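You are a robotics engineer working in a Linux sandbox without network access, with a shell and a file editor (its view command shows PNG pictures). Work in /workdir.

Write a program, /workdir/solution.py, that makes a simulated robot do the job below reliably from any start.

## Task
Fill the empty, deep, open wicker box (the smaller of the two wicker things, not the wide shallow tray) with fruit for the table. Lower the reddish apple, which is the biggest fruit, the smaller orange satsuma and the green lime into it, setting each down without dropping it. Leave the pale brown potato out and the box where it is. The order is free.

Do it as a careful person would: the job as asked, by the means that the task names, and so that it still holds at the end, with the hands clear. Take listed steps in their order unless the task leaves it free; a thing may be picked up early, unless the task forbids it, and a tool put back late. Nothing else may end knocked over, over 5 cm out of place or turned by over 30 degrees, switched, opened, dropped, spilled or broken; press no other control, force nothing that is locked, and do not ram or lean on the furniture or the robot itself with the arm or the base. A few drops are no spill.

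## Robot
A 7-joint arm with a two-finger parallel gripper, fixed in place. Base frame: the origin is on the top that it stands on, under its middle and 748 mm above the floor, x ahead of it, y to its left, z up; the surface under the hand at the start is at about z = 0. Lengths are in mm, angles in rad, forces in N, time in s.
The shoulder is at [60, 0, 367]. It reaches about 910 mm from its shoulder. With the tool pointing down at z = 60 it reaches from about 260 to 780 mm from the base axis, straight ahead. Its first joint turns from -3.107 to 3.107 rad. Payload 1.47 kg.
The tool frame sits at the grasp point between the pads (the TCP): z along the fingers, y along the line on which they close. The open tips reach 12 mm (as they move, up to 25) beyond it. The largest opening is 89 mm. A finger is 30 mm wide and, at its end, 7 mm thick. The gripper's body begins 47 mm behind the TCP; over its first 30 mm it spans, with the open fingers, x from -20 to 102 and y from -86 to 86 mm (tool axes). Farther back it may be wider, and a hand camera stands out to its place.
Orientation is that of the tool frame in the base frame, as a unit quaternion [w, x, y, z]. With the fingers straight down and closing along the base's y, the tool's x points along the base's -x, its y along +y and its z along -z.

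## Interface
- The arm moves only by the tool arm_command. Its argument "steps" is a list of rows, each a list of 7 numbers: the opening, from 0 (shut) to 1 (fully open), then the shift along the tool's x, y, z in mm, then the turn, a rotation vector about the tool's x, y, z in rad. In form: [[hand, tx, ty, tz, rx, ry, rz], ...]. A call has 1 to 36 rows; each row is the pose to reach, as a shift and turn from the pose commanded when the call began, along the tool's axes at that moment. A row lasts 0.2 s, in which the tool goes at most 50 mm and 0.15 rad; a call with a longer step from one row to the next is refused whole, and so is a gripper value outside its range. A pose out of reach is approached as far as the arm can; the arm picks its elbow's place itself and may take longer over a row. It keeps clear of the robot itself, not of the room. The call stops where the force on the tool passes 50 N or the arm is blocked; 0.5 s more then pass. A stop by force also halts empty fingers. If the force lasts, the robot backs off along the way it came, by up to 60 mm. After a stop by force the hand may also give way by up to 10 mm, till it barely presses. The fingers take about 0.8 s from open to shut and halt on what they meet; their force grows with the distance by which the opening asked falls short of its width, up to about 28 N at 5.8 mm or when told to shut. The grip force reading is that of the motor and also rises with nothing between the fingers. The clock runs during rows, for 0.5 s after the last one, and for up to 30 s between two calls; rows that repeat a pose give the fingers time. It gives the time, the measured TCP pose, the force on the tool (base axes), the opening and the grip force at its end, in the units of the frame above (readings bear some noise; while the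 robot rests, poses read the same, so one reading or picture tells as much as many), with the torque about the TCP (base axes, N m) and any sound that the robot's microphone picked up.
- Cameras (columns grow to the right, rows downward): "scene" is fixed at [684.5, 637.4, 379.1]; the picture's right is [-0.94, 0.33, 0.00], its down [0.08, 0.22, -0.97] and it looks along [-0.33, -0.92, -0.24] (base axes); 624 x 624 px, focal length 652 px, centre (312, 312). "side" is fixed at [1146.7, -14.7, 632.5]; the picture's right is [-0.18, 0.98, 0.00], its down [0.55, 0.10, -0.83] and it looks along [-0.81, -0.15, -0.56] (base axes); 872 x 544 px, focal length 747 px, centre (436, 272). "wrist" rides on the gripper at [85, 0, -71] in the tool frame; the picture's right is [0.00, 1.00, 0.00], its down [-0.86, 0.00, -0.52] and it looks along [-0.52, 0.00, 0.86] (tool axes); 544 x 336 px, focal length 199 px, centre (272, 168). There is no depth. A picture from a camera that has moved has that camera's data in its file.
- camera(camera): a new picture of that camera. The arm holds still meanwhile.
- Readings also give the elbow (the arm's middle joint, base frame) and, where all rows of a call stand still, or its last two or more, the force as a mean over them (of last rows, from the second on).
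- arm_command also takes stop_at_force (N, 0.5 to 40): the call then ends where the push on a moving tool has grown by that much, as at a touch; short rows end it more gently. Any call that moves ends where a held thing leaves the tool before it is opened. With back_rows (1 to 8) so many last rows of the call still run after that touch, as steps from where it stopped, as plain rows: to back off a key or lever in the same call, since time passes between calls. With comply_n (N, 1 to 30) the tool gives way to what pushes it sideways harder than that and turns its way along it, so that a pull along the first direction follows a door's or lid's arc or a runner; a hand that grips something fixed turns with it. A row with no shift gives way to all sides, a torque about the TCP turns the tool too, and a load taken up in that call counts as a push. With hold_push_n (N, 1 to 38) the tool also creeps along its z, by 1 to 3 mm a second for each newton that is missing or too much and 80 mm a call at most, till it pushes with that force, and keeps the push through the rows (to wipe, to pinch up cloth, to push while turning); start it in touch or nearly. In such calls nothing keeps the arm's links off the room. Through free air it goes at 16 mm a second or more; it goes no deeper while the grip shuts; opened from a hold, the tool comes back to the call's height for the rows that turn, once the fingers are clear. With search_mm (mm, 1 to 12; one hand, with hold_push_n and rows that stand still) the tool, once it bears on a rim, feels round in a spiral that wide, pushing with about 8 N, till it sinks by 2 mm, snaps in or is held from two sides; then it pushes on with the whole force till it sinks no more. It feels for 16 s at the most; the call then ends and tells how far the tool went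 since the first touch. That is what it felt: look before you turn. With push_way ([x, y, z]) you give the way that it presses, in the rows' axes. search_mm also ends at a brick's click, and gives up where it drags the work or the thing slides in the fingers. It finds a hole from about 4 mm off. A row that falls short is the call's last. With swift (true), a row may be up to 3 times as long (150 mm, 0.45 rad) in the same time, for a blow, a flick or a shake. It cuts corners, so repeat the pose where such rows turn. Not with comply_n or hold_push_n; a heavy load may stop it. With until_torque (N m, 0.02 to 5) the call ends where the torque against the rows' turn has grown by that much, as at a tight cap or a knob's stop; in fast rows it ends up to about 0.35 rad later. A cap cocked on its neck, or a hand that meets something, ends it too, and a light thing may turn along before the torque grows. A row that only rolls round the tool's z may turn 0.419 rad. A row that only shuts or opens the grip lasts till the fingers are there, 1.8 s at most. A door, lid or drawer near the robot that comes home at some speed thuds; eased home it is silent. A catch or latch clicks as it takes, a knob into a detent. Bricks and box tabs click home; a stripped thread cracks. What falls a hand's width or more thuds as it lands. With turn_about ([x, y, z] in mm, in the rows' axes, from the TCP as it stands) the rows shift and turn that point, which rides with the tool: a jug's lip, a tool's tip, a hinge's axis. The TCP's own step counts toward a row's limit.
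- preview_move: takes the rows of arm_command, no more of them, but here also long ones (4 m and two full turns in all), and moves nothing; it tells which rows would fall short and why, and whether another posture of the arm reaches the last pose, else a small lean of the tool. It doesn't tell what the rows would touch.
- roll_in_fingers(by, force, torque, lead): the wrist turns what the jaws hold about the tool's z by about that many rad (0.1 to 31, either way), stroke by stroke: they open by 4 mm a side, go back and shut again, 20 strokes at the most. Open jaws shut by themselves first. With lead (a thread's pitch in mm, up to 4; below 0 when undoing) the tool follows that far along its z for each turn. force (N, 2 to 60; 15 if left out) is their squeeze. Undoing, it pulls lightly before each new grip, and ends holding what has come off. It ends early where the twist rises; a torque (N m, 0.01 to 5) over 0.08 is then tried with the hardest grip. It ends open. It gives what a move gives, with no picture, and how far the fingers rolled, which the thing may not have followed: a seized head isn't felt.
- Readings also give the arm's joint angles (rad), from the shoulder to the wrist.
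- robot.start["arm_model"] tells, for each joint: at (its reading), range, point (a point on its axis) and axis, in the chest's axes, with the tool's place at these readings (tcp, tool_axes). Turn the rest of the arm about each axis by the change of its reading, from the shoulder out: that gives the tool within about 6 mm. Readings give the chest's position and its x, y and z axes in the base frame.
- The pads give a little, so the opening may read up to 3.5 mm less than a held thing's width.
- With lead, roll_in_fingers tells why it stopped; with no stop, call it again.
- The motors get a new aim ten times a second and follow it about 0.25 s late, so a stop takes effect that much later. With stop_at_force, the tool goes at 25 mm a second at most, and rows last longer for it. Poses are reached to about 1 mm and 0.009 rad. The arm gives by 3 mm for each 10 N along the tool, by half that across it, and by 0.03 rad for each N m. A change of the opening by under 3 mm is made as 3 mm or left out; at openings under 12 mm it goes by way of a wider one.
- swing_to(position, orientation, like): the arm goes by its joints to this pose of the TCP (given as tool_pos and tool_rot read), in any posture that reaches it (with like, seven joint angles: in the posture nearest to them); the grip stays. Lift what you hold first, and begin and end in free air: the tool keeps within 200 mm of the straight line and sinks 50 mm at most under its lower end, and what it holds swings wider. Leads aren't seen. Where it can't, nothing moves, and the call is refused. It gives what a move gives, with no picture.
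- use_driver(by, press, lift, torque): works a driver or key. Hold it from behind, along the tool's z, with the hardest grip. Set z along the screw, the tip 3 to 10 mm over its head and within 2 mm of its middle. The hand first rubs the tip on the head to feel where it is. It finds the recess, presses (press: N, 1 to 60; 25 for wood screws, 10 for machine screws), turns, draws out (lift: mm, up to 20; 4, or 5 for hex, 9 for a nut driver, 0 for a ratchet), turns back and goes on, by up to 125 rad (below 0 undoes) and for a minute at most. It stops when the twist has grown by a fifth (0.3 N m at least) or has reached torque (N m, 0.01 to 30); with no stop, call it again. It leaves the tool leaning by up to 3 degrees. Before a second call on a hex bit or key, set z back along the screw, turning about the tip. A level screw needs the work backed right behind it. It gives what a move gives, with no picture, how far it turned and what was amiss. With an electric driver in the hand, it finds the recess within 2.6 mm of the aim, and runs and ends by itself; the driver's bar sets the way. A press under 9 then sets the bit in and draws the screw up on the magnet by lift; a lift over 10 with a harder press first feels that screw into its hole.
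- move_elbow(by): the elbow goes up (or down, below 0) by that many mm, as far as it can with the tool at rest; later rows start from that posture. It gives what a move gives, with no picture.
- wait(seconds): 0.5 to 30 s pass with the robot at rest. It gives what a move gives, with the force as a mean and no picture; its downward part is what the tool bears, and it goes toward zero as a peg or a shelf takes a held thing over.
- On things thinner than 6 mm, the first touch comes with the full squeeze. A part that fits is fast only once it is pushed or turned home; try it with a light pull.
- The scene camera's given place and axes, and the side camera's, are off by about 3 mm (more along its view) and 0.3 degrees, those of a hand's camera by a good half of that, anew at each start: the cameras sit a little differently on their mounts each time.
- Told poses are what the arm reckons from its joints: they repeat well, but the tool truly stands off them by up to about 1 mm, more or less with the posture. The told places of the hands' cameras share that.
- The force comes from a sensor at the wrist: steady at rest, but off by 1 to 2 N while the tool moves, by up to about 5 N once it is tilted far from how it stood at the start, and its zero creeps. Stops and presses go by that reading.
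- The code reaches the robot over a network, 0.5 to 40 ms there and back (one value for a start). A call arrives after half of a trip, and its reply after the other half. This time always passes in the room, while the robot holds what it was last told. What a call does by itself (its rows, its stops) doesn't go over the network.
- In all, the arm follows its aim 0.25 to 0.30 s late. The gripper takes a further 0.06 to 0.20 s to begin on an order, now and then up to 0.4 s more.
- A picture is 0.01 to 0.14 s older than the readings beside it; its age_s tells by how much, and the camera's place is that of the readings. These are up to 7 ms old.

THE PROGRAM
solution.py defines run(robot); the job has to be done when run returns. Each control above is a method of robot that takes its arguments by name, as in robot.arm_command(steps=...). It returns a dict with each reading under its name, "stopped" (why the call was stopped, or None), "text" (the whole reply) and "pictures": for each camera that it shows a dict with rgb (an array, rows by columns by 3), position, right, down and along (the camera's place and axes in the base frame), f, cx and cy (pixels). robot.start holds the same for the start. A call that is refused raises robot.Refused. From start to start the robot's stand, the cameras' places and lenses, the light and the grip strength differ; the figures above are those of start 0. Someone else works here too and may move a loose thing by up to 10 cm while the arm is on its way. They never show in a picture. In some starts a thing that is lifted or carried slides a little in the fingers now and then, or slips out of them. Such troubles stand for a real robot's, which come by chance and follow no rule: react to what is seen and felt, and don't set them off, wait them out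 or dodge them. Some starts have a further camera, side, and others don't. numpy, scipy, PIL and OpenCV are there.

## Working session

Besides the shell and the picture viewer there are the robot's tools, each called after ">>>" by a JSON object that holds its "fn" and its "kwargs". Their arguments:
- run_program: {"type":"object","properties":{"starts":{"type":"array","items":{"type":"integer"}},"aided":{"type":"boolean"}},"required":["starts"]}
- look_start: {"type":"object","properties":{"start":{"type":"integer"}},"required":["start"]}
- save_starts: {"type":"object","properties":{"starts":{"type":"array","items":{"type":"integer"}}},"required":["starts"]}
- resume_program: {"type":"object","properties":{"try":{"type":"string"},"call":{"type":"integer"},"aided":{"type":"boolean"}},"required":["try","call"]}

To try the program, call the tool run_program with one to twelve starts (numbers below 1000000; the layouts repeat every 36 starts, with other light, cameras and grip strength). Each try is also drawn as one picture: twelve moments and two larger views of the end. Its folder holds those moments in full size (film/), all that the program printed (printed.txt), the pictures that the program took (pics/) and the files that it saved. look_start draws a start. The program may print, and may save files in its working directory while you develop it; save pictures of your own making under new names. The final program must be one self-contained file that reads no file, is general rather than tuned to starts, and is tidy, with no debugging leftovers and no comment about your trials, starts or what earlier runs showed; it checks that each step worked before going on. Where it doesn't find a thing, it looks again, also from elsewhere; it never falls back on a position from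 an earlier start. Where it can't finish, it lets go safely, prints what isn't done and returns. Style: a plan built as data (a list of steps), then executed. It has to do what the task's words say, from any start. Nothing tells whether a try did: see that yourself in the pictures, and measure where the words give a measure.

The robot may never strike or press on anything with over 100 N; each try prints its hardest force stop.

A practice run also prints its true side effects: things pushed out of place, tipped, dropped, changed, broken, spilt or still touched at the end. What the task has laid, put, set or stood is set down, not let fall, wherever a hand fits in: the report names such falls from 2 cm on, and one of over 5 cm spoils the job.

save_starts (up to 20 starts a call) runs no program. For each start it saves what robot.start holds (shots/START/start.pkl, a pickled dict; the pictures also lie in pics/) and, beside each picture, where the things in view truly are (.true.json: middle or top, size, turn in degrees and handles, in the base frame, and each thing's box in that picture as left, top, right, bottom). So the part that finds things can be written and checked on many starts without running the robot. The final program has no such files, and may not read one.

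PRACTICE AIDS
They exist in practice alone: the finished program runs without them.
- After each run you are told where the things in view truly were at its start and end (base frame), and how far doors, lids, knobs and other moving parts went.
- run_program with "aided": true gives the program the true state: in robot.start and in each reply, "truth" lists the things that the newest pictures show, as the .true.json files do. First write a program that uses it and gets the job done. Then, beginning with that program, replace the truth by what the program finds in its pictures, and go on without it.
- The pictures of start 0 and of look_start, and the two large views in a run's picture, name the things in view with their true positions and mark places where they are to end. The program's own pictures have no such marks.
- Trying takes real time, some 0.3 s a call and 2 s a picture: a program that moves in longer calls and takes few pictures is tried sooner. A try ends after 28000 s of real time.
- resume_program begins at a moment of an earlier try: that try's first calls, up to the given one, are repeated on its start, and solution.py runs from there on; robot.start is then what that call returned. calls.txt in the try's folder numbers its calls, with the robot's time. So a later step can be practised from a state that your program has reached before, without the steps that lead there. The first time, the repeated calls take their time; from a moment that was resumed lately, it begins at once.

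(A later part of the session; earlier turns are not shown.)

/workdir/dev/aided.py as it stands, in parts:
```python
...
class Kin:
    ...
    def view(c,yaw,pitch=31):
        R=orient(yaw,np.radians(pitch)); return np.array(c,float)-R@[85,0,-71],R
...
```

View /workdir/dev/a.png

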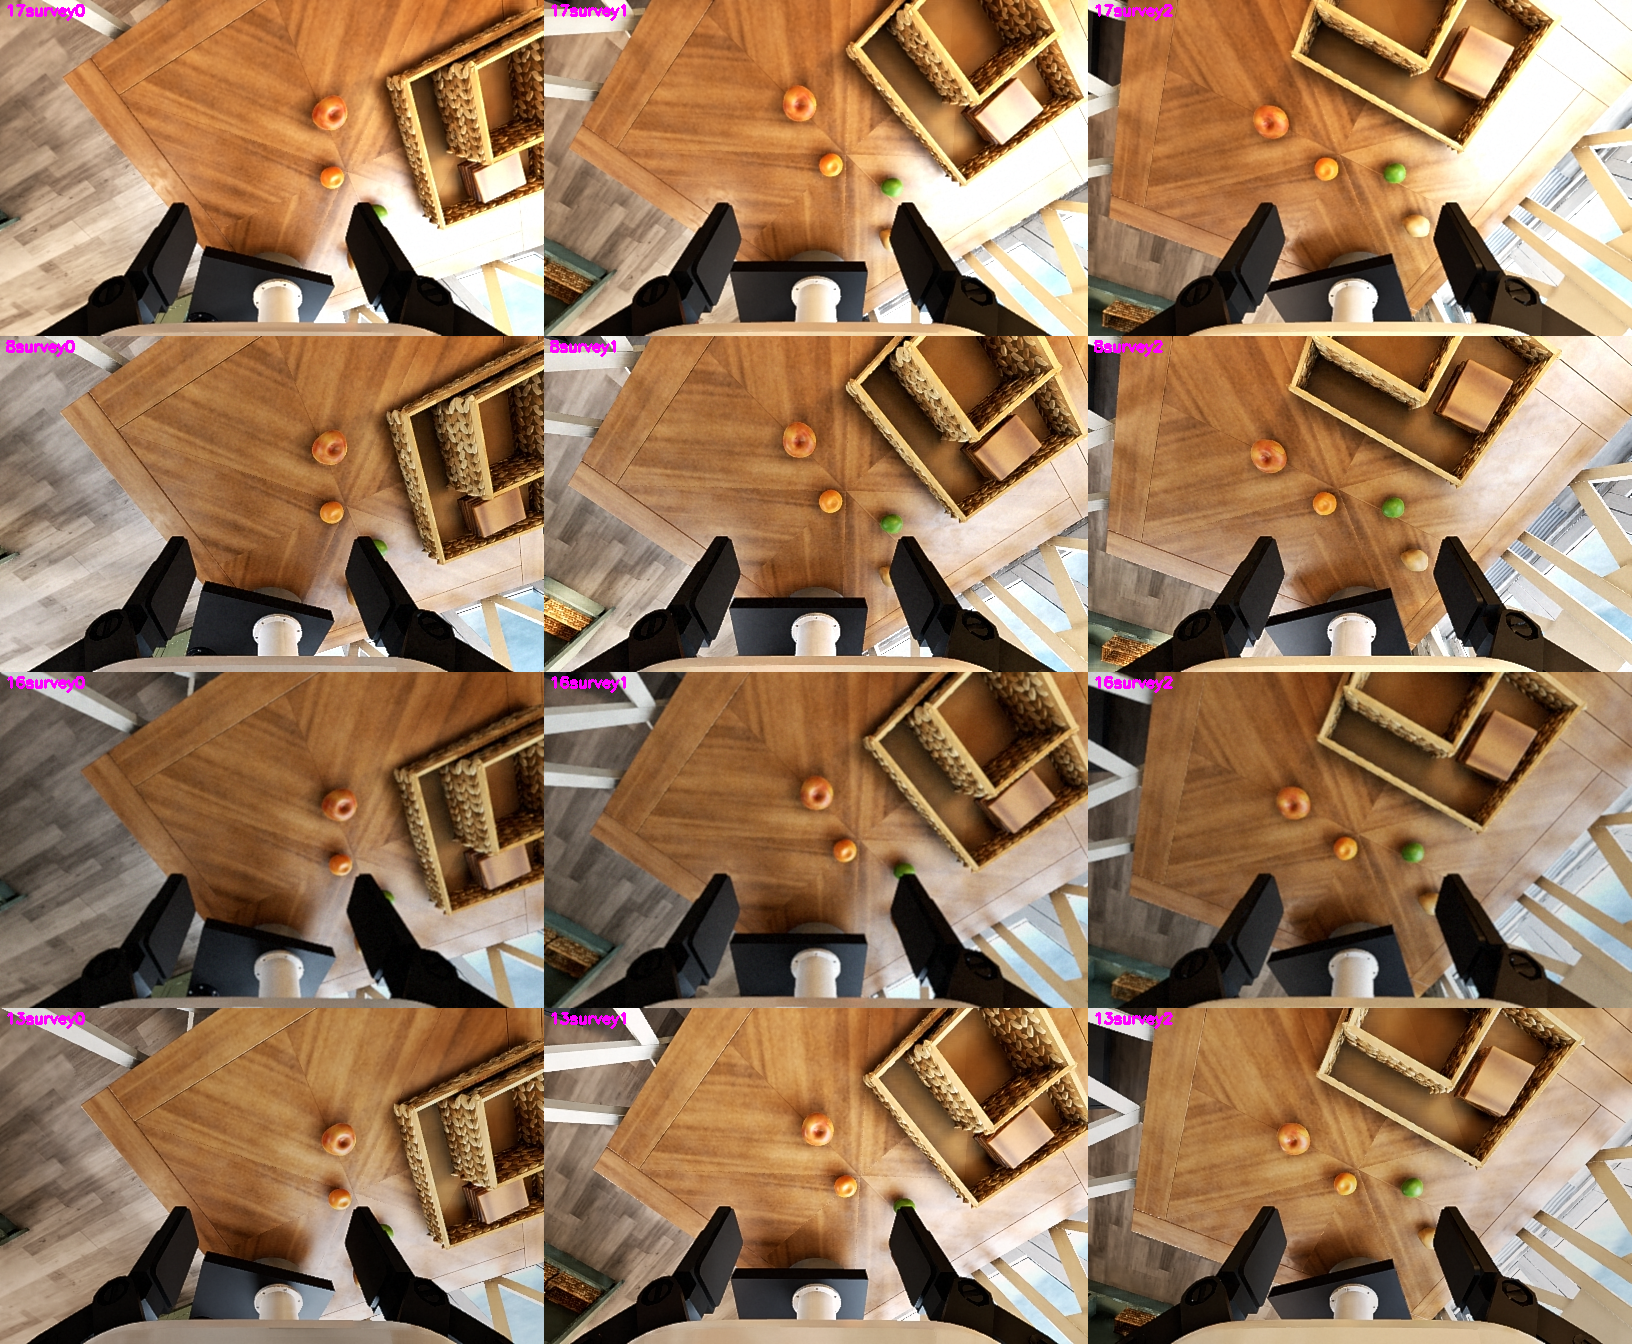

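```bash
cd /workdir; cat > dev/p1_head.py <<'E'
"""Fill the deep wicker box with the lime, the satsuma and the apple.

The hand camera finds the fruits by their outlines and the box by its pale rim.
The box is a tight fit for the hand, so each fruit has a spot and a lean of the
hand of its own; it is picked up with that lean and lowered till it touches.
Lengths are in mm, angles in rad, forces in N.
"""
from dataclasses import dataclass, replace

import cv2
import numpy as np
from scipy.optimize import least_squares, minimize
from scipy.spatial.transform import Rotation

UP = np.array([0.0, 0.0, 1.0])


# ---------------------------------------------------------------- the things

@dataclass(frozen=True)
class Round:
    """A fruit or the potato: a sphere flattened to the given half height."""
    name: str
    radius: float
    half_height: float


@dataclass(frozen=True)
class Basket:
    """An open wicker basket: half its outer sides, its rim's middle and its yaw."""
    half: tuple
    top: float
    x: float = 0.0
    y: float = 0.0
    yaw: float = 0.0

    def to_base(self, points):
        """Base coordinates of points given along and across the basket (z stays)."""
        return np.asarray(points, float) @ turn_z(self.yaw).T + [self.x, self.y, 0.0]

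    def to_local(self, points):
        return (np.asarray(points, float) - [self.x, self.y, 0.0]) @ turn_z(self.yaw)

    @property
    def floor(self):
        return self.top - BOX_DEPTH

    @property
    def inner(self):
        return np.array(self.half) - WALL

    def covers(self, points, margin=0.0):
        return np.all(np.abs(self.to_local(points)[..., :2]) < np.add(self.half, margin), axis=-1)


LIME = Round("lime", 26.0, 22.0)
SATSUMA = Round("satsuma", 28.0, 22.5)
APPLE = Round("apple", 36.5, 30.5)
POTATO = Round("potato", 36.0, 24.0)
FRUITS = (LIME, SATSUMA, APPLE)
BOX = Basket((98.5, 73.5), 102.0)
TRAY = Basket((193.5, 133.5), 61.0)
BOX_DEPTH = 86.0
WALL = 10.0


def turn_z(angle):
    return Rotation.from_euler("z", angle).as_matrix()


def wrapped(angle, period=2 * np.pi):
    return (angle + period / 2) % period - period / 2


def bearing(point):
    return np.arctan2(point[1], point[0])


# ------------------------------------------------------------------ the hand

FULL_OPENING = 88.8
HAND_CAMERA = np.array([85.0, 0.0, -71.0])
CAMERA_SLANT = 0.543


def hand_axes(heading, lean=0.0):
    """Fingers down, the camera's side towards heading and raised by lean."""
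    return Rotation.from_euler("ZYX", [heading, -lean, np.pi]).as_matrix()


def finger_linkage(opening):
    """The (y, z) of a finger's upper pin and of its knuckle's tip, in tool axes."""
    angle = np.arccos((opening / 2 - 9.0) / 55.0)
    pivot = np.array([35.0, -90.9])
    return (pivot + 55.0 * np.array([np.cos(angle), np.sin(angle)]),
            pivot + 56.0 * np.array([np.cos(angle - 0.46), np.sin(angle - 0.46)]))


def tip_reach(opening):
    return finger_linkage(opening)[0][1] + 61.0


def hand_parts(opening):
    """The hand as convex parts, each an outline of rows (y, z, least x, most x)."""
    pin, knuckle = finger_linkage(opening)
    slabs = [(pin + [(-26, 22), (-26, 61), (-19, 61), (-19, 22)], 15),
             (pin + [(-19, 22), (-19, 50), (-13, 50), (-13, 22)], 8),
             (np.vstack([pin + [(-22, 20), (-12, 22), (-8.5, 15)], (30, -76), (14, -72)]), 14),
             (np.vstack([pin + [(-12, 21), (5, 4)], knuckle, knuckle + (-3, -5), (35, -91)]), 7)]
    parts = [np.array([(side * y, z, -half, half) for y, z in outline])
             for outline, half in slabs for side in (-1, 1)]
    parts.append(np.array([(-52, -47, -20, 27), (52, -47, -20, 27),
                           (52, -125, -35, 35), (-52, -125, -35, 35)], float))
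    return parts


def hand_points(opening):
    """Points on the edges of the hand, its camera and its plug, in tool axes."""
    mounts = [np.array([(-14, -67, 76, 102), (14, -67, 76, 102)], float),
              np.array([(-19, -83, -58, -30), (19, -83, -58, -30),
                        (19, -120, -58, -30), (-19, -120, -58, -30)], float)]
    points = []
    for part in hand_parts(opening) + mounts:
        for a, b in zip(part, np.roll(part, -1, axis=0)):
            for y, z, low, high in np.linspace(a, b, int(np.hypot(*(a - b)[:2]) / 4) + 2):
                points += [(x, y, z) for x in (low, (low + high) / 2, high)]
    return np.array(points)

E
cat > dev/p2_vis.py <<'E'

# -------------------------------------------------------------------- vision

class View:
    """A picture, its camera's geometry and which of its pixels the hand leaves free."""

    def __init__(self, picture, hidden_by=()):
        self.origin = np.array(picture["position"], float)
        self.axes = np.array([picture[key] for key in ("right", "down", "along")], float)
        self.focal = picture["f"]
        self.centre = np.array([picture["cx"], picture["cy"]]) - 0.5
        self.rgb = np.asarray(picture["rgb"], np.float32) / 255
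        free = np.full(self.rgb.shape[:2], 255, np.uint8)
        for corners in hidden_by:
            pixels = np.clip(self.project(corners), -4000, 4000).astype(np.int32)
            cv2.fillConvexPoly(free, cv2.convexHull(pixels), 0)
        free = cv2.erode(free, np.ones((7, 7)), borderType=cv2.BORDER_CONSTANT, borderValue=0)
        self.free = free.astype(np.float32) / 255
        self.lab = cv2.cvtColor(self.rgb, cv2.COLOR_RGB2Lab) * np.float32([0.7, 1.4, 1.0])
        self.edges = self._edge_directions()

    def _edge_directions(self):
        """Per pixel, an edge's doubled angle as a vector, near unit length on any clear edge."""
        smooth = cv2.GaussianBlur(self.lab, (0, 0), 0.9)
        gy, gx = np.gradient(smooth, axis=(0, 1))
        power = (gx * gx + gy * gy).sum(axis=2)
        doubled = np.dstack([(gx * gx - gy * gy).sum(axis=2), (2 * gx * gy).sum(axis=2)])
        grain = np.clip(3 * np.percentile(power[self.free > 0], 30), 1.0, 6.0)
        return (doubled * (self.free / (power + grain))[..., None]).astype(np.float32)

    def project(self, points):
        local = (np.asarray(points) - self.origin) @ self.axes.T
        return self.centre + self.focal * local[..., :2] / np.maximum(local[..., 2:], 1.0)

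    def pixels_per_mm(self, point):
        return self.focal / max((point - self.origin) @ self.axes[2], 1.0)


def sample(image, pixels):
    """The image's values at these pixels, zero outside it."""
    flat = pixels.reshape(-1, 2).astype(np.float32)
    count = len(flat)
    flat = np.pad(flat, ((0, -count % 1024), (0, 0))).reshape(-1, 1024, 2)
    values = cv2.remap(image, flat, None, cv2.INTER_LINEAR, borderMode=cv2.BORDER_CONSTANT)
    return values.reshape((-1,) + image.shape[2:])[:count].reshape(pixels.shape[:-1] + image.shape[2:])


def outline(view, thing, centres, count):
    """The pixels of a round thing's outline, for each of the given centres."""
    squash = np.array([1.0, 1.0, thing.half_height / thing.radius])
    ray = (centres - view.origin) / squash
    distance = np.linalg.norm(ray, axis=-1, keepdims=True)
    ray = ray / distance
    across = np.cross(ray, view.axes[0] / squash)
    across /= np.linalg.norm(across, axis=-1, keepdims=True)
    angles = np.linspace(0, 2 * np.pi, count, endpoint=False)[:, None]
    ring = (np.cos(angles) * across[..., None, :] + np.sin(angles) * np.cross(ray, across)[..., None, :])
    spread = thing.radius / np.sqrt(np.maximum(distance ** 2 - thing.radius ** 2, 1.0))
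    return view.project(view.origin + 100 * (ray[..., None, :] + spread[..., None] * ring) * squash)


def outline_agreement(view, edges, pixels):
    """How well the picture's edges run along each outline, and how much of it is in sight."""
    tangent = np.roll(pixels, 1, axis=-2) - np.roll(pixels, -1, axis=-2)
    tx, ty = tangent[..., 0], tangent[..., 1]
    found = sample(edges, pixels)
    agreement = ((ty * ty - tx * tx) * found[..., 0] - 2 * tx * ty * found[..., 1]) / (tx * tx + ty * ty + 1e-9)
    return agreement.mean(axis=-1), sample(view.free, pixels).mean(axis=-1)


def grid(low, high, step):
    """Points (rows by columns by 2) that cover a rectangle of the base's x and y."""
    return np.dstack(np.meshgrid(*(np.arange(a, b + step / 2, step) for a, b in zip(low, high))))


def peaks(scores, spacing, count):
    """Indices of the best local maxima of a score map, the best first."""
    top = scores >= cv2.dilate(scores, np.ones((2 * spacing + 1,) * 2))
    rows, columns = np.nonzero(top)
    best = np.argsort(-scores[rows, columns])[:count]
    return list(zip(rows[best], columns[best]))


def outline_map(view, thing, centres):
    middle = centres.reshape(-1, 3).mean(axis=0)
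    blur = np.clip(0.06 * thing.radius * view.pixels_per_mm(middle), 0.8, 2.5)
    return outline_agreement(view, cv2.GaussianBlur(view.edges, (0, 0), blur), outline(view, thing, centres, 32))
E
cat > dev/data.py <<'E'
import pickle,glob,sys,os,numpy as np,importlib.util
def load_mod(parts=('p1_head','p2_vis')):
    src=''.join(open(f'/workdir/dev/{p}.py').read() for p in parts); open('/workdir/dev/_mod.py','w').write(src)
    sys.path.insert(0,'/workdir/dev'); import _mod; return _mod
def runs(pat='runs/00[5-9]*'):
    for f in sorted(glob.glob('/workdir/'+pat+'/out.pkl')):
        yield f.split('/')[-2],pickle.load(open(f,'rb'))
def mkview(S,e,extra=()):
    p,R=e['pose']; parts=[np.array([(x,y,z) for y,z,a,b in part for x in (a,b)])@R.T+p for part in S.hand_parts(e['opening'])]
    return S.View(e['pic'],parts+list(extra))
E
cat > dev/t3.py <<'E'
from data import *; import cv2,time
S=load_mod()
ims=[]; st={}
for name,o in runs():
    for e in o:
        k=e['name'].split('_')[0]
        if k not in('survey1','survey2','far','near','around'): continue
        v=mkview(S,e)
        if name=='005_start10' and len(ims)<6:
            im=(v.rgb[:,:,::-1]*(0.5+.5*v.free[...,None])*255).astype(np.uint8).copy()
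            for f in S.FRUITS:
                for p in S.outline(v,f,np.array(e['truth'][f.name]['centre']),48): cv2.circle(im,(int(p[0]*16),int(p[1]*16)),8,(255,0,0),-1,shift=4)
            ims.append(im)
        for f in S.FRUITS:
            if k[:6]!='survey' and f.name not in e['name']: continue
            c=np.array(e['truth'][f.name]['centre'])
            if k[:6]=='survey': g=S.grid((150,-500),(750,400),4)
            else: g=S.grid(c[:2]-130,c[:2]+130,3)
            C=np.dstack([g,np.full(g.shape[:2],f.half_height)]); t=time.time()
            a,vis=S.outline_map(v,f,C); a=a.astype(np.float32)
            near=np.linalg.norm(g-c[:2],axis=2)<8
            others=np.min([np.linalg.norm(g-np.array(e['truth'][n]['centre'][:2]),axis=2) for n in ('lime','satsuma','apple')],0)>35
            if vis[near].mean()<.9: continue
            st.setdefault((k,f.name),[]).append((a[near].max(),a[others].max(),name,g[others][a[others].argmax()]))
for k,l in st.items():
    w=min(l,key=lambda r:r[0]-r[1]); print(k,len(l),'true min %.2f med %.2f | false max %.2f med %.2f'%(min(r[0] for r in l),np.median([r[0] for r in l]),max(r[1] for r in l),np.median([r[1] for r in l])),'worst %.2f %.2f'%w[:2],w[2],w[3])
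cv2.imwrite('a.png',np.vstack([np.hstack(ims[i:i+3]) for i in range(0,6,3)]))
E
cd dev; time python3 t3.py
```

```text
('survey1', 'lime') 15 true min 0.79 med 0.90 | false max 0.63 med 0.44 worst 0.91 0.62 005_start11 [ 158. -220.]
('survey1', 'satsuma') 18 true min 0.70 med 0.88 | false max 0.70 med 0.44 worst 0.87 0.70 005_start2 [ 158. -220.]
('survey1', 'apple') 18 true min 0.68 med 0.79 | false max 0.52 med 0.38 worst 0.68 0.45 005_start10 [ 450. -304.]
('far', 'lime') 18 true min 0.88 med 0.89 | false max 0.40 med 0.24 worst 0.92 0.40 006_start14 [ 205. -201.]
('near', 'lime') 18 true min 0.74 med 0.78 | false max 0.39 med 0.23 worst 0.74 0.39 006_start15 [ 237. -166.]
('around', 'lime') 18 true min 0.55 med 0.60 | false max 0.28 med 0.17 worst 0.58 0.25 006_start13 [ 355. -108.]
('far', 'satsuma') 18 true min 0.77 med 0.89 | false max 0.40 med 0.22 worst 0.77 0.40 005_start10 [378. -24.]
('near', 'satsuma') 18 true min 0.68 med 0.78 | false max 0.34 med 0.17 worst 0.68 0.34 005_start10 [375. -21.]
('around', 'satsuma') 18 true min 0.58 med 0.68 | false max 0.22 med 0.14 worst 0.62 0.22 005_start10 [390.  48.]
('far', 'apple') 18 true min 0.60 med 0.72 | false max 0.28 med 0.18 worst 0.60 0.28 005_start10 [524.  80.]
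('near', 'apple') 18 true min 0.54 med 0.61 | false max 0.24 med 0.20 worst 0.54 0.21 005_start10 [572.   5.]
('around', 'apple') 10 true min 0.46 med 0.52 | false max 0.23 med 0.18 worst 0.46 0.19 006_start12 [667. -35.]
('survey2', 'lime') 12 true min 0.89 med 0.91 | false max 0.69 med 0.54 worst 0.93 0.69 006_start17 [ 158. -220.]
('survey2', 'satsuma') 12 true min 0.79 med 0.89 | false max 0.71 med 0.59 worst 0.91 0.71 006_start17 [ 158. -220.]
('survey2', 'apple') 12 true min 0.65 med 0.80 | false max 0.55 med 0.39 worst 0.65 0.54 006_start6 [ 214. -180.]
real	0m24.134s
user	0m23.277s
sys	0m2.294s
```

View /workdir/dev/a.png

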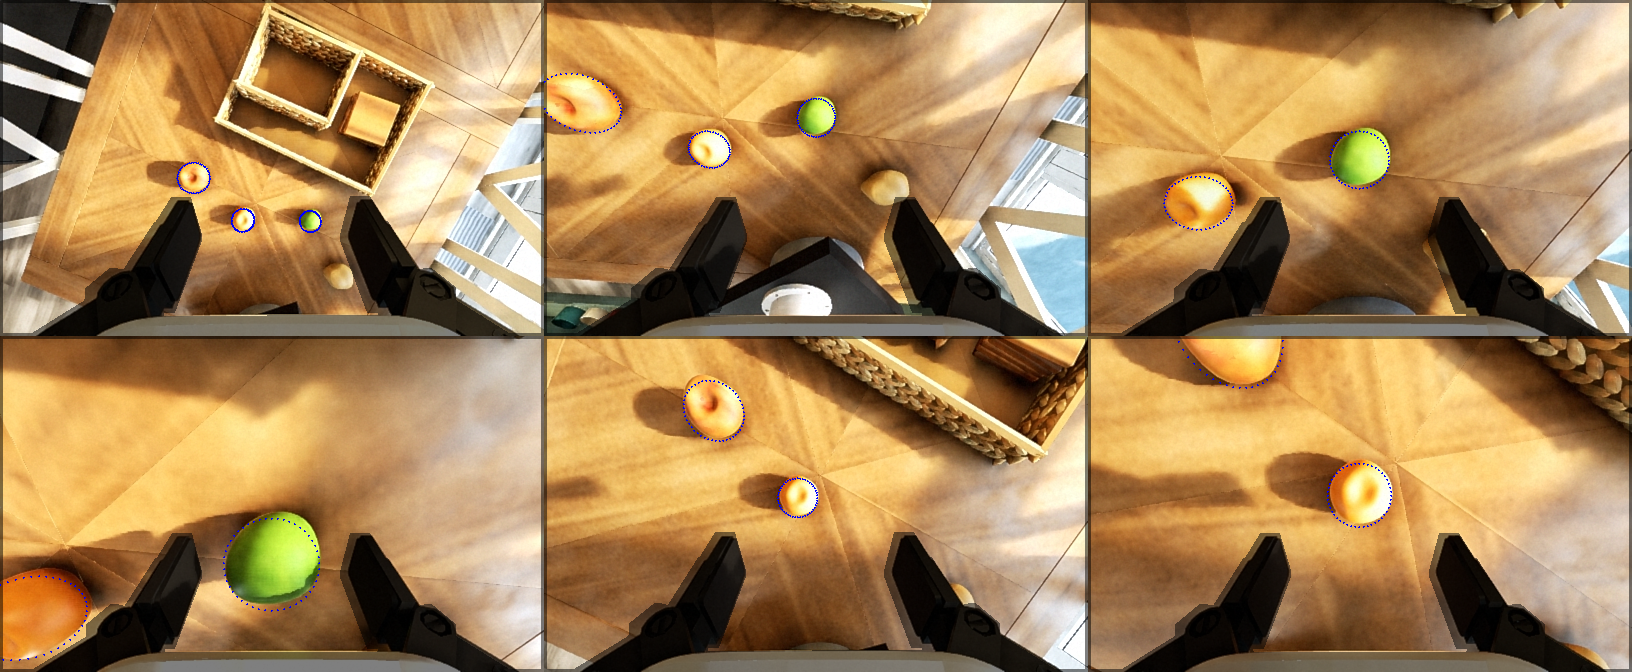

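```bash
cd /workdir/dev; cat >> p2_vis.py <<'E'


def trace_outline(view, thing, centre):
    """Follow the edge near the expected outline: the line of sight to its middle and its scale."""
    scales = np.linspace(0.7, 1.3, 41)
    angles = np.linspace(0, 2 * np.pi, 64, endpoint=False)
    waves = np.column_stack([np.ones(64), np.cos(angles), np.sin(angles), np.cos(2 * angles), np.sin(2 * angles)])
    pixels = np.stack([outline(view, replace(thing, radius=thing.radius * s, half_height=thing.half_height * s),
                               centre, 64) for s in scales], axis=1)
    profiles = sample(cv2.GaussianBlur(view.lab, (0, 0), 0.7), pixels)
    steps = np.linalg.norm(np.gradient(profiles, axis=1), axis=2) * (sample(view.free, pixels) > 0.99)
    fit = np.array([1.0, 0, 0, 0, 0])
    for band in (0.12, 0.08, 0.05):
        near = np.exp(-0.5 * ((scales - (waves @ fit)[:, None]) / band) ** 2)
        best = np.argmax(steps * near, axis=1)
        strength = (steps * near).max(axis=1)
        weight = np.minimum(strength / (np.median(strength) + 1e-6), 1.0)
        fit = least_squares(lambda f: np.append(weight * (waves @ f - scales[best]), 0.7 * (f - (1, 0, 0, 0, 0))),
                            fit, loss="soft_l1", f_scale=0.02).x
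    traced = np.array([[np.interp(s, scales, pixels[k, :, axis]) for axis in (0, 1)]
                       for k, s in enumerate(waves @ fit)])
    rays = np.column_stack([(traced - view.centre) / view.focal, np.ones(64)]) @ view.axes
    sight = (rays / np.linalg.norm(rays, axis=1, keepdims=True)).mean(axis=0)
    return sight / np.linalg.norm(sight), fit[0], traced


def inner_colours(view, traced):
    middle = traced.mean(axis=0)
    pixels = middle + np.array([0.45, 0.6, 0.75, 0.85])[:, None, None] * (traced - middle)
    return sample(view.rgb, pixels)[sample(view.free, pixels) > 0.99]
E
cat > t4.py <<'E'
from data import *; import cv2,time
S=load_mod()
POT={0:(205,-177),1:(134,-247),2:(170,-212)}
st={}; import matplotlib
E
python3 -c "import matplotlib" ; cat > t4.py <<'E'
from data import *; import cv2,time
S=load_mod()
POT={0:(205,-177,24),1:(134,-247,24),2:(170,-212,24)}
st={}; rng=np.random.default_rng(0); rows=[]
for name,o in runs():
    n=int(name.split('start')[1])
    for e in o:
        k=e['name'].split('_')[0]
        if k not in('survey1','survey2','far','near','around','box','after'): continue
        v=mkview(S,e)
        for f in S.FRUITS+(S.POTATO,):
            c=np.array(e['truth'][f.name]['centre'] if f is not S.POTATO else POT[n%3],float)
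            if k=='around' and f.name not in e['name']: continue
            if k in('box','after') and c[2]<35: continue
            g=S.grid(c[:2]-12,c[:2]+12,3)+rng.uniform(-1.5,1.5,2); C=np.dstack([g,np.full(g.shape[:2],c[2])])
            a,vis=S.outline_map(v,f,C)
            if vis.mean()<.85: continue
            c0=C.reshape(-1,3)[a.argmax()]
            d,s,tr=S.trace_outline(v,f,c0); p=v.origin+d*(c[2]-v.origin[2])/d[2]
            sc=S.outline_agreement(v,cv2.GaussianBlur(v.edges,(0,0),1),tr)[0]
            col=S.inner_colours(v,tr); r,g_,b=col.T
            hue=np.degrees(np.arctan2(np.sqrt(3)*(g_-b),2*r-g_-b)); sat=1-col.min(1)/col.max(1)
            kk=k if f.name in e['name'] or k[:3] in('sur','box') else 'side'
            R=e['pose'][1]; h=R[:2,0]/np.linalg.norm(R[:2,0])
            st.setdefault((f.name,kk[:6]),[]).append((np.linalg.norm((c0-c)[:2]),np.linalg.norm((p-c)[:2]),(p-c)[:2]@h,s,a.max(),sc,np.percentile(hue,20),np.median(hue),np.median(sat),np.percentile(sat,85),np.median(r)))
            rows.append((f.name,kk,name,col,s))
pickle.dump(rows,open('cols.pkl','wb'))
print('coarse err, fine err, along, scale, score, traced score, hue20, hue50, sat50, sat85, r')
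for k in sorted(st):
    l=np.array(st[k]); print('%-8s%-7s%3d'%(*k,len(l)),' | '.join(('%.1f %.1f' if i<3 else '%.0f %.0f' if i in(6,7) else '%.2f %.2f')%(l[:,i].min() if i>1 else np.median(l[:,i]),l[:,i].max()) for i in range(l.shape[1])))
E
time python3 t4.py
```

```text
coarse err, fine err, along, scale, score, traced score, hue20, hue50, sat50, sat85, r
apple   after   18 3.5 4.7 | 2.9 3.9 | -2.8 1.6 | 0.95 1.02 | 0.69 0.83 | 0.91 0.94 | 16 22 | 19 32 | 0.73 0.88 | 0.91 0.97 | 0.64 0.98
apple   around   1 2.7 2.7 | 1.5 1.5 | -0.5 -0.5 | 0.99 0.99 | 0.44 0.44 | 0.73 0.73 | 15 15 | 21 21 | 0.79 0.79 | 0.87 0.87 | 0.68 0.68
apple   box     18 3.2 5.9 | 2.8 5.5 | -2.8 5.4 | 0.97 1.01 | 0.81 0.89 | 0.92 0.95 | 19 29 | 23 39 | 0.65 0.84 | 0.83 0.94 | 0.71 1.00
apple   far     18 2.2 5.6 | 2.0 5.0 | -3.0 5.0 | 0.96 1.00 | 0.64 0.76 | 0.78 0.87 | 19 30 | 23 39 | 0.65 0.82 | 0.78 0.88 | 0.65 0.99
apple   near    18 1.9 5.0 | 2.0 4.5 | -2.5 2.7 | 0.95 1.01 | 0.52 0.66 | 0.82 0.89 | 17 28 | 21 37 | 0.68 0.83 | 0.82 0.91 | 0.61 0.99
apple   side    10 3.5 7.6 | 3.4 7.0 | -2.9 5.6 | 0.97 1.05 | 0.46 0.70 | 0.70 0.86 | 17 35 | 22 43 | 0.55 0.84 | 0.71 0.92 | 0.65 1.00
apple   survey  30 2.9 7.5 | 2.6 7.7 | -2.9 7.0 | 0.94 1.00 | 0.69 0.85 | 0.77 0.86 | 19 39 | 22 45 | 0.53 0.84 | 0.68 0.91 | 0.65 1.00
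lime    after   18 2.9 6.0 | 2.7 5.4 | -1.6 5.3 | 0.96 1.00 | 0.79 0.87 | 0.89 0.94 | 68 76 | 71 80 | 0.80 0.91 | 0.90 0.96 | 0.27 0.48
lime    around  18 2.8 7.2 | 2.4 6.1 | -1.2 5.9 | 0.95 1.06 | 0.56 0.63 | 0.81 0.89 | 68 77 | 73 87 | 0.74 0.91 | 0.89 0.97 | 0.19 0.59
lime    box     54 2.4 5.9 | 2.3 5.7 | -3.1 4.6 | 0.95 1.01 | 0.80 0.90 | 0.84 0.94 | 65 75 | 70 80 | 0.79 0.92 | 0.88 0.97 | 0.24 0.53
lime    far     18 2.2 6.1 | 2.1 5.5 | -1.6 5.5 | 0.98 1.01 | 0.85 0.92 | 0.93 0.97 | 70 79 | 73 91 | 0.68 0.81 | 0.80 0.92 | 0.29 0.78
lime    near    18 2.5 5.4 | 2.0 4.5 | -1.6 4.5 | 0.98 1.03 | 0.72 0.83 | 0.94 0.96 | 70 78 | 74 90 | 0.68 0.82 | 0.84 0.93 | 0.28 0.70
lime    side    54 3.6 16.7 | 3.5 17.1 | -14.5 12.1 | 0.93 1.05 | 0.09 0.84 | 0.12 0.93 | 29 79 | 32 82 | 0.43 0.94 | 0.59 0.98 | 0.18 0.86
lime    survey  27 3.0 5.7 | 2.8 5.7 | -3.4 5.6 | 0.98 1.00 | 0.80 0.93 | 0.79 0.94 | 67 77 | 71 88 | 0.66 0.80 | 0.83 0.91 | 0.26 0.68
potato  side    22 5.3 12.4 | 4.1 11.3 | -11.2 1.5 | 0.92 0.97 | 0.31 0.57 | 0.50 0.76 | 28 36 | 33 42 | 0.48 0.68 | 0.73 0.82 | 0.62 0.98
potato  survey  15 4.8 8.4 | 4.4 7.5 | -7.1 2.8 | 0.92 0.97 | 0.29 0.68 | 0.38 0.73 | 32 37 | 34 44 | 0.43 0.68 | 0.67 0.79 | 0.60 1.00
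satsuma after   18 1.9 3.8 | 1.9 3.8 | -2.4 3.4 | 0.97 1.03 | 0.81 0.92 | 0.90 0.95 | 15 20 | 22 27 | 0.87 0.93 | 0.97 0.99 | 0.67 0.98
satsuma around  18 2.1 4.8 | 2.0 4.6 | -1.4 4.6 | 0.95 1.04 | 0.58 0.72 | 0.77 0.94 | 19 32 | 21 39 | 0.79 0.94 | 0.86 0.96 | 0.66 0.99
satsuma box     36 2.2 6.3 | 2.0 6.2 | -4.3 4.5 | 0.98 1.02 | 0.88 0.95 | 0.93 0.96 | 18 24 | 22 32 | 0.83 0.92 | 0.94 0.98 | 0.72 0.99
satsuma far     18 2.6 4.2 | 2.3 4.0 | -2.2 3.6 | 0.98 1.03 | 0.77 0.91 | 0.80 0.94 | 27 38 | 29 52 | 0.43 0.87 | 0.82 0.94 | 0.78 1.00
satsuma near    18 2.0 5.3 | 1.7 4.7 | -1.5 4.7 | 0.97 1.04 | 0.70 0.84 | 0.86 0.96 | 26 37 | 28 49 | 0.55 0.88 | 0.83 0.95 | 0.75 1.00
satsuma side    52 3.3 12.0 | 3.2 11.5 | -2.2 5.1 | 0.96 1.07 | 0.44 0.91 | 0.53 0.93 | 15 51 | 21 58 | 0.26 0.94 | 0.51 0.99 | 0.70 1.00
satsuma survey  30 2.8 6.8 | 3.0 6.7 | -2.5 6.4 | 0.99 1.02 | 0.71 0.93 | 0.67 0.92 | 22 38 | 28 55 | 0.36 0.90 | 0.80 0.95 | 0.73 1.00Traceback (most recent call last):
  File "<string>", line 1, in <module>
    import matplotlib
ModuleNotFoundError: No module named 'matplotlib'

real	0m11.341s
user	0m11.122s
sys	0m0.591s
```

```bash
cd /workdir; ls; ls dev; cat dev/p1_head.py; cat dev/p2_vis.py
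```

```text
dev
pics
runs
shots
solution.py
start0
_mod.py
a.png
aided.py
b.png
cols.pkl
data.py
fit.py
fit2.py
lib.py
m_scene.png
m_side.png
m_wrist.png
mont.py
o1
o2
p1_head.py
p2_vis.py
summ.py
t1.py
t2.py
t3.py
t4.py
vis.py
"""Fill the deep wicker box with the lime, the satsuma and the apple.

The hand camera finds the fruits by their outlines and the box by its pale rim.
The box is a tight fit for the hand, so each fruit has a spot and a lean of the
hand of its own; it is picked up with that lean and lowered till it touches.
Lengths are in mm, angles in rad, forces in N.
"""
from dataclasses import dataclass, replace

import cv2
import numpy as np
from scipy.optimize import least_squares, minimize
from scipy.spatial.transform import Rotation

UP = np.array([0.0, 0.0, 1.0])


# ---------------------------------------------------------------- the things

@dataclass(frozen=True)
class Round:
    """A fruit or the potato: a sphere flattened to the given half height."""
    name: str
    radius: float
    half_height: float


@dataclass(frozen=True)
class Basket:
    """An open wicker basket: half its outer sides, its rim's middle and its yaw."""
    half: tuple
    top: float
    x: float = 0.0
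    y: float = 0.0
    yaw: float = 0.0

    def to_base(self, points):
        """Base coordinates of points given along and across the basket (z stays)."""
        return np.asarray(points, float) @ turn_z(self.yaw).T + [self.x, self.y, 0.0]

    def to_local(self, points):
        return (np.asarray(points, float) - [self.x, self.y, 0.0]) @ turn_z(self.yaw)

    @property
    def floor(self):
        return self.top - BOX_DEPTH

    @property
    def inner(self):
        return np.array(self.half) - WALL

    def covers(self, points, margin=0.0):
        return np.all(np.abs(self.to_local(points)[..., :2]) < np.add(self.half, margin), axis=-1)


LIME = Round("lime", 26.0, 22.0)
SATSUMA = Round("satsuma", 28.0, 22.5)
APPLE = Round("apple", 36.5, 30.5)
POTATO = Round("potato", 36.0, 24.0)
FRUITS = (LIME, SATSUMA, APPLE)
BOX = Basket((98.5, 73.5), 102.0)
TRAY = Basket((193.5, 133.5), 61.0)
BOX_DEPTH = 86.0
WALL = 10.0


def turn_z(angle):
    return Rotation.from_euler("z", angle).as_matrix()


def wrapped(angle, period=2 * np.pi):
    return (angle + period / 2) % period - period / 2


def bearing(point):
    return np.arctan2(point[1], point[0])


# ------------------------------------------------------------------ the hand

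FULL_OPENING = 88.8
HAND_CAMERA = np.array([85.0, 0.0, -71.0])
CAMERA_SLANT = 0.543


def hand_axes(heading, lean=0.0):
    """Fingers down, the camera's side towards heading and raised by lean."""
    return Rotation.from_euler("ZYX", [heading, -lean, np.pi]).as_matrix()


def finger_linkage(opening):
    """The (y, z) of a finger's upper pin and of its knuckle's tip, in tool axes."""
    angle = np.arccos((opening / 2 - 9.0) / 55.0)
    pivot = np.array([35.0, -90.9])
    return (pivot + 55.0 * np.array([np.cos(angle), np.sin(angle)]),
            pivot + 56.0 * np.array([np.cos(angle - 0.46), np.sin(angle - 0.46)]))


def tip_reach(opening):
    return finger_linkage(opening)[0][1] + 61.0


def hand_parts(opening):
    """The hand as convex parts, each an outline of rows (y, z, least x, most x)."""
    pin, knuckle = finger_linkage(opening)
    slabs = [(pin + [(-26, 22), (-26, 61), (-19, 61), (-19, 22)], 15),
             (pin + [(-19, 22), (-19, 50), (-13, 50), (-13, 22)], 8),
             (np.vstack([pin + [(-22, 20), (-12, 22), (-8.5, 15)], (30, -76), (14, -72)]), 14),
             (np.vstack([pin + [(-12, 21), (5, 4)], knuckle, knuckle + (-3, -5), (35, -91)]), 7)]
    parts = [np.array([(side * y, z, -half, half) for y, z in outline])
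             for outline, half in slabs for side in (-1, 1)]
    parts.append(np.array([(-52, -47, -20, 27), (52, -47, -20, 27),
                           (52, -125, -35, 35), (-52, -125, -35, 35)], float))
    return parts


def hand_points(opening):
    """Points on the edges of the hand, its camera and its plug, in tool axes."""
    mounts = [np.array([(-14, -67, 76, 102), (14, -67, 76, 102)], float),
              np.array([(-19, -83, -58, -30), (19, -83, -58, -30),
                        (19, -120, -58, -30), (-19, -120, -58, -30)], float)]
    points = []
    for part in hand_parts(opening) + mounts:
        for a, b in zip(part, np.roll(part, -1, axis=0)):
            for y, z, low, high in np.linspace(a, b, int(np.hypot(*(a - b)[:2]) / 4) + 2):
                points += [(x, y, z) for x in (low, (low + high) / 2, high)]
    return np.array(points)


# -------------------------------------------------------------------- vision

class View:
    """A picture, its camera's geometry and which of its pixels the hand leaves free."""

    def __init__(self, picture, hidden_by=()):
        self.origin = np.array(picture["position"], float)
        self.axes = np.array([picture[key] for key in ("right", "down", "along")], float)
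        self.focal = picture["f"]
        self.centre = np.array([picture["cx"], picture["cy"]]) - 0.5
        self.rgb = np.asarray(picture["rgb"], np.float32) / 255
        free = np.full(self.rgb.shape[:2], 255, np.uint8)
        for corners in hidden_by:
            pixels = np.clip(self.project(corners), -4000, 4000).astype(np.int32)
            cv2.fillConvexPoly(free, cv2.convexHull(pixels), 0)
        free = cv2.erode(free, np.ones((7, 7)), borderType=cv2.BORDER_CONSTANT, borderValue=0)
        self.free = free.astype(np.float32) / 255
        self.lab = cv2.cvtColor(self.rgb, cv2.COLOR_RGB2Lab) * np.float32([0.7, 1.4, 1.0])
        self.edges = self._edge_directions()

    def _edge_directions(self):
        """Per pixel, an edge's doubled angle as a vector, near unit length on any clear edge."""
        smooth = cv2.GaussianBlur(self.lab, (0, 0), 0.9)
        gy, gx = np.gradient(smooth, axis=(0, 1))
        power = (gx * gx + gy * gy).sum(axis=2)
        doubled = np.dstack([(gx * gx - gy * gy).sum(axis=2), (2 * gx * gy).sum(axis=2)])
        grain = np.clip(3 * np.percentile(power[self.free > 0], 30), 1.0, 6.0)
        return (doubled * (self.free / (power + grain))[..., None]).astype(np.float32)

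    def project(self, points):
        local = (np.asarray(points) - self.origin) @ self.axes.T
        return self.centre + self.focal * local[..., :2] / np.maximum(local[..., 2:], 1.0)

    def pixels_per_mm(self, point):
        return self.focal / max((point - self.origin) @ self.axes[2], 1.0)


def sample(image, pixels):
    """The image's values at these pixels, zero outside it."""
    flat = pixels.reshape(-1, 2).astype(np.float32)
    count = len(flat)
    flat = np.pad(flat, ((0, -count % 1024), (0, 0))).reshape(-1, 1024, 2)
    values = cv2.remap(image, flat, None, cv2.INTER_LINEAR, borderMode=cv2.BORDER_CONSTANT)
    return values.reshape((-1,) + image.shape[2:])[:count].reshape(pixels.shape[:-1] + image.shape[2:])


def outline(view, thing, centres, count):
    """The pixels of a round thing's outline, for each of the given centres."""
    squash = np.array([1.0, 1.0, thing.half_height / thing.radius])
    ray = (centres - view.origin) / squash
    distance = np.linalg.norm(ray, axis=-1, keepdims=True)
    ray = ray / distance
    across = np.cross(ray, view.axes[0] / squash)
    across /= np.linalg.norm(across, axis=-1, keepdims=True)
    angles = np.linspace(0, 2 * np.pi, count, endpoint=False)[:, None]
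    ring = (np.cos(angles) * across[..., None, :] + np.sin(angles) * np.cross(ray, across)[..., None, :])
    spread = thing.radius / np.sqrt(np.maximum(distance ** 2 - thing.radius ** 2, 1.0))
    return view.project(view.origin + 100 * (ray[..., None, :] + spread[..., None] * ring) * squash)


def outline_agreement(view, edges, pixels):
    """How well the picture's edges run along each outline, and how much of it is in sight."""
    tangent = np.roll(pixels, 1, axis=-2) - np.roll(pixels, -1, axis=-2)
    tx, ty = tangent[..., 0], tangent[..., 1]
    found = sample(edges, pixels)
    agreement = ((ty * ty - tx * tx) * found[..., 0] - 2 * tx * ty * found[..., 1]) / (tx * tx + ty * ty + 1e-9)
    return agreement.mean(axis=-1), sample(view.free, pixels).mean(axis=-1)


def grid(low, high, step):
    """Points (rows by columns by 2) that cover a rectangle of the base's x and y."""
    return np.dstack(np.meshgrid(*(np.arange(a, b + step / 2, step) for a, b in zip(low, high))))


def peaks(scores, spacing, count):
    """Indices of the best local maxima of a score map, the best first."""
    top = scores >= cv2.dilate(scores, np.ones((2 * spacing + 1,) * 2))
    rows, columns = np.nonzero(top)
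    best = np.argsort(-scores[rows, columns])[:count]
    return list(zip(rows[best], columns[best]))


def outline_map(view, thing, centres):
    middle = centres.reshape(-1, 3).mean(axis=0)
    blur = np.clip(0.06 * thing.radius * view.pixels_per_mm(middle), 0.8, 2.5)
    return outline_agreement(view, cv2.GaussianBlur(view.edges, (0, 0), blur), outline(view, thing, centres, 32))


def trace_outline(view, thing, centre):
    """Follow the edge near the expected outline: the line of sight to its middle and its scale."""
    scales = np.linspace(0.7, 1.3, 41)
    angles = np.linspace(0, 2 * np.pi, 64, endpoint=False)
    waves = np.column_stack([np.ones(64), np.cos(angles), np.sin(angles), np.cos(2 * angles), np.sin(2 * angles)])
    pixels = np.stack([outline(view, replace(thing, radius=thing.radius * s, half_height=thing.half_height * s),
                               centre, 64) for s in scales], axis=1)
    profiles = sample(cv2.GaussianBlur(view.lab, (0, 0), 0.7), pixels)
    steps = np.linalg.norm(np.gradient(profiles, axis=1), axis=2) * (sample(view.free, pixels) > 0.99)
    fit = np.array([1.0, 0, 0, 0, 0])
    for band in (0.12, 0.08, 0.05):
        near = np.exp(-0.5 * ((scales - (waves @ fit)[:, None]) / band) ** 2)
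        best = np.argmax(steps * near, axis=1)
        strength = (steps * near).max(axis=1)
        weight = np.minimum(strength / (np.median(strength) + 1e-6), 1.0)
        fit = least_squares(lambda f: np.append(weight * (waves @ f - scales[best]), 0.7 * (f - (1, 0, 0, 0, 0))),
                            fit, loss="soft_l1", f_scale=0.02).x
    traced = np.array([[np.interp(s, scales, pixels[k, :, axis]) for axis in (0, 1)]
                       for k, s in enumerate(waves @ fit)])
    rays = np.column_stack([(traced - view.centre) / view.focal, np.ones(64)]) @ view.axes
    sight = (rays / np.linalg.norm(rays, axis=1, keepdims=True)).mean(axis=0)
    return sight / np.linalg.norm(sight), fit[0], traced


def inner_colours(view, traced):
    middle = traced.mean(axis=0)
    pixels = middle + np.array([0.45, 0.6, 0.75, 0.85])[:, None, None] * (traced - middle)
    return sample(view.rgb, pixels)[sample(view.free, pixels) > 0.99]
```

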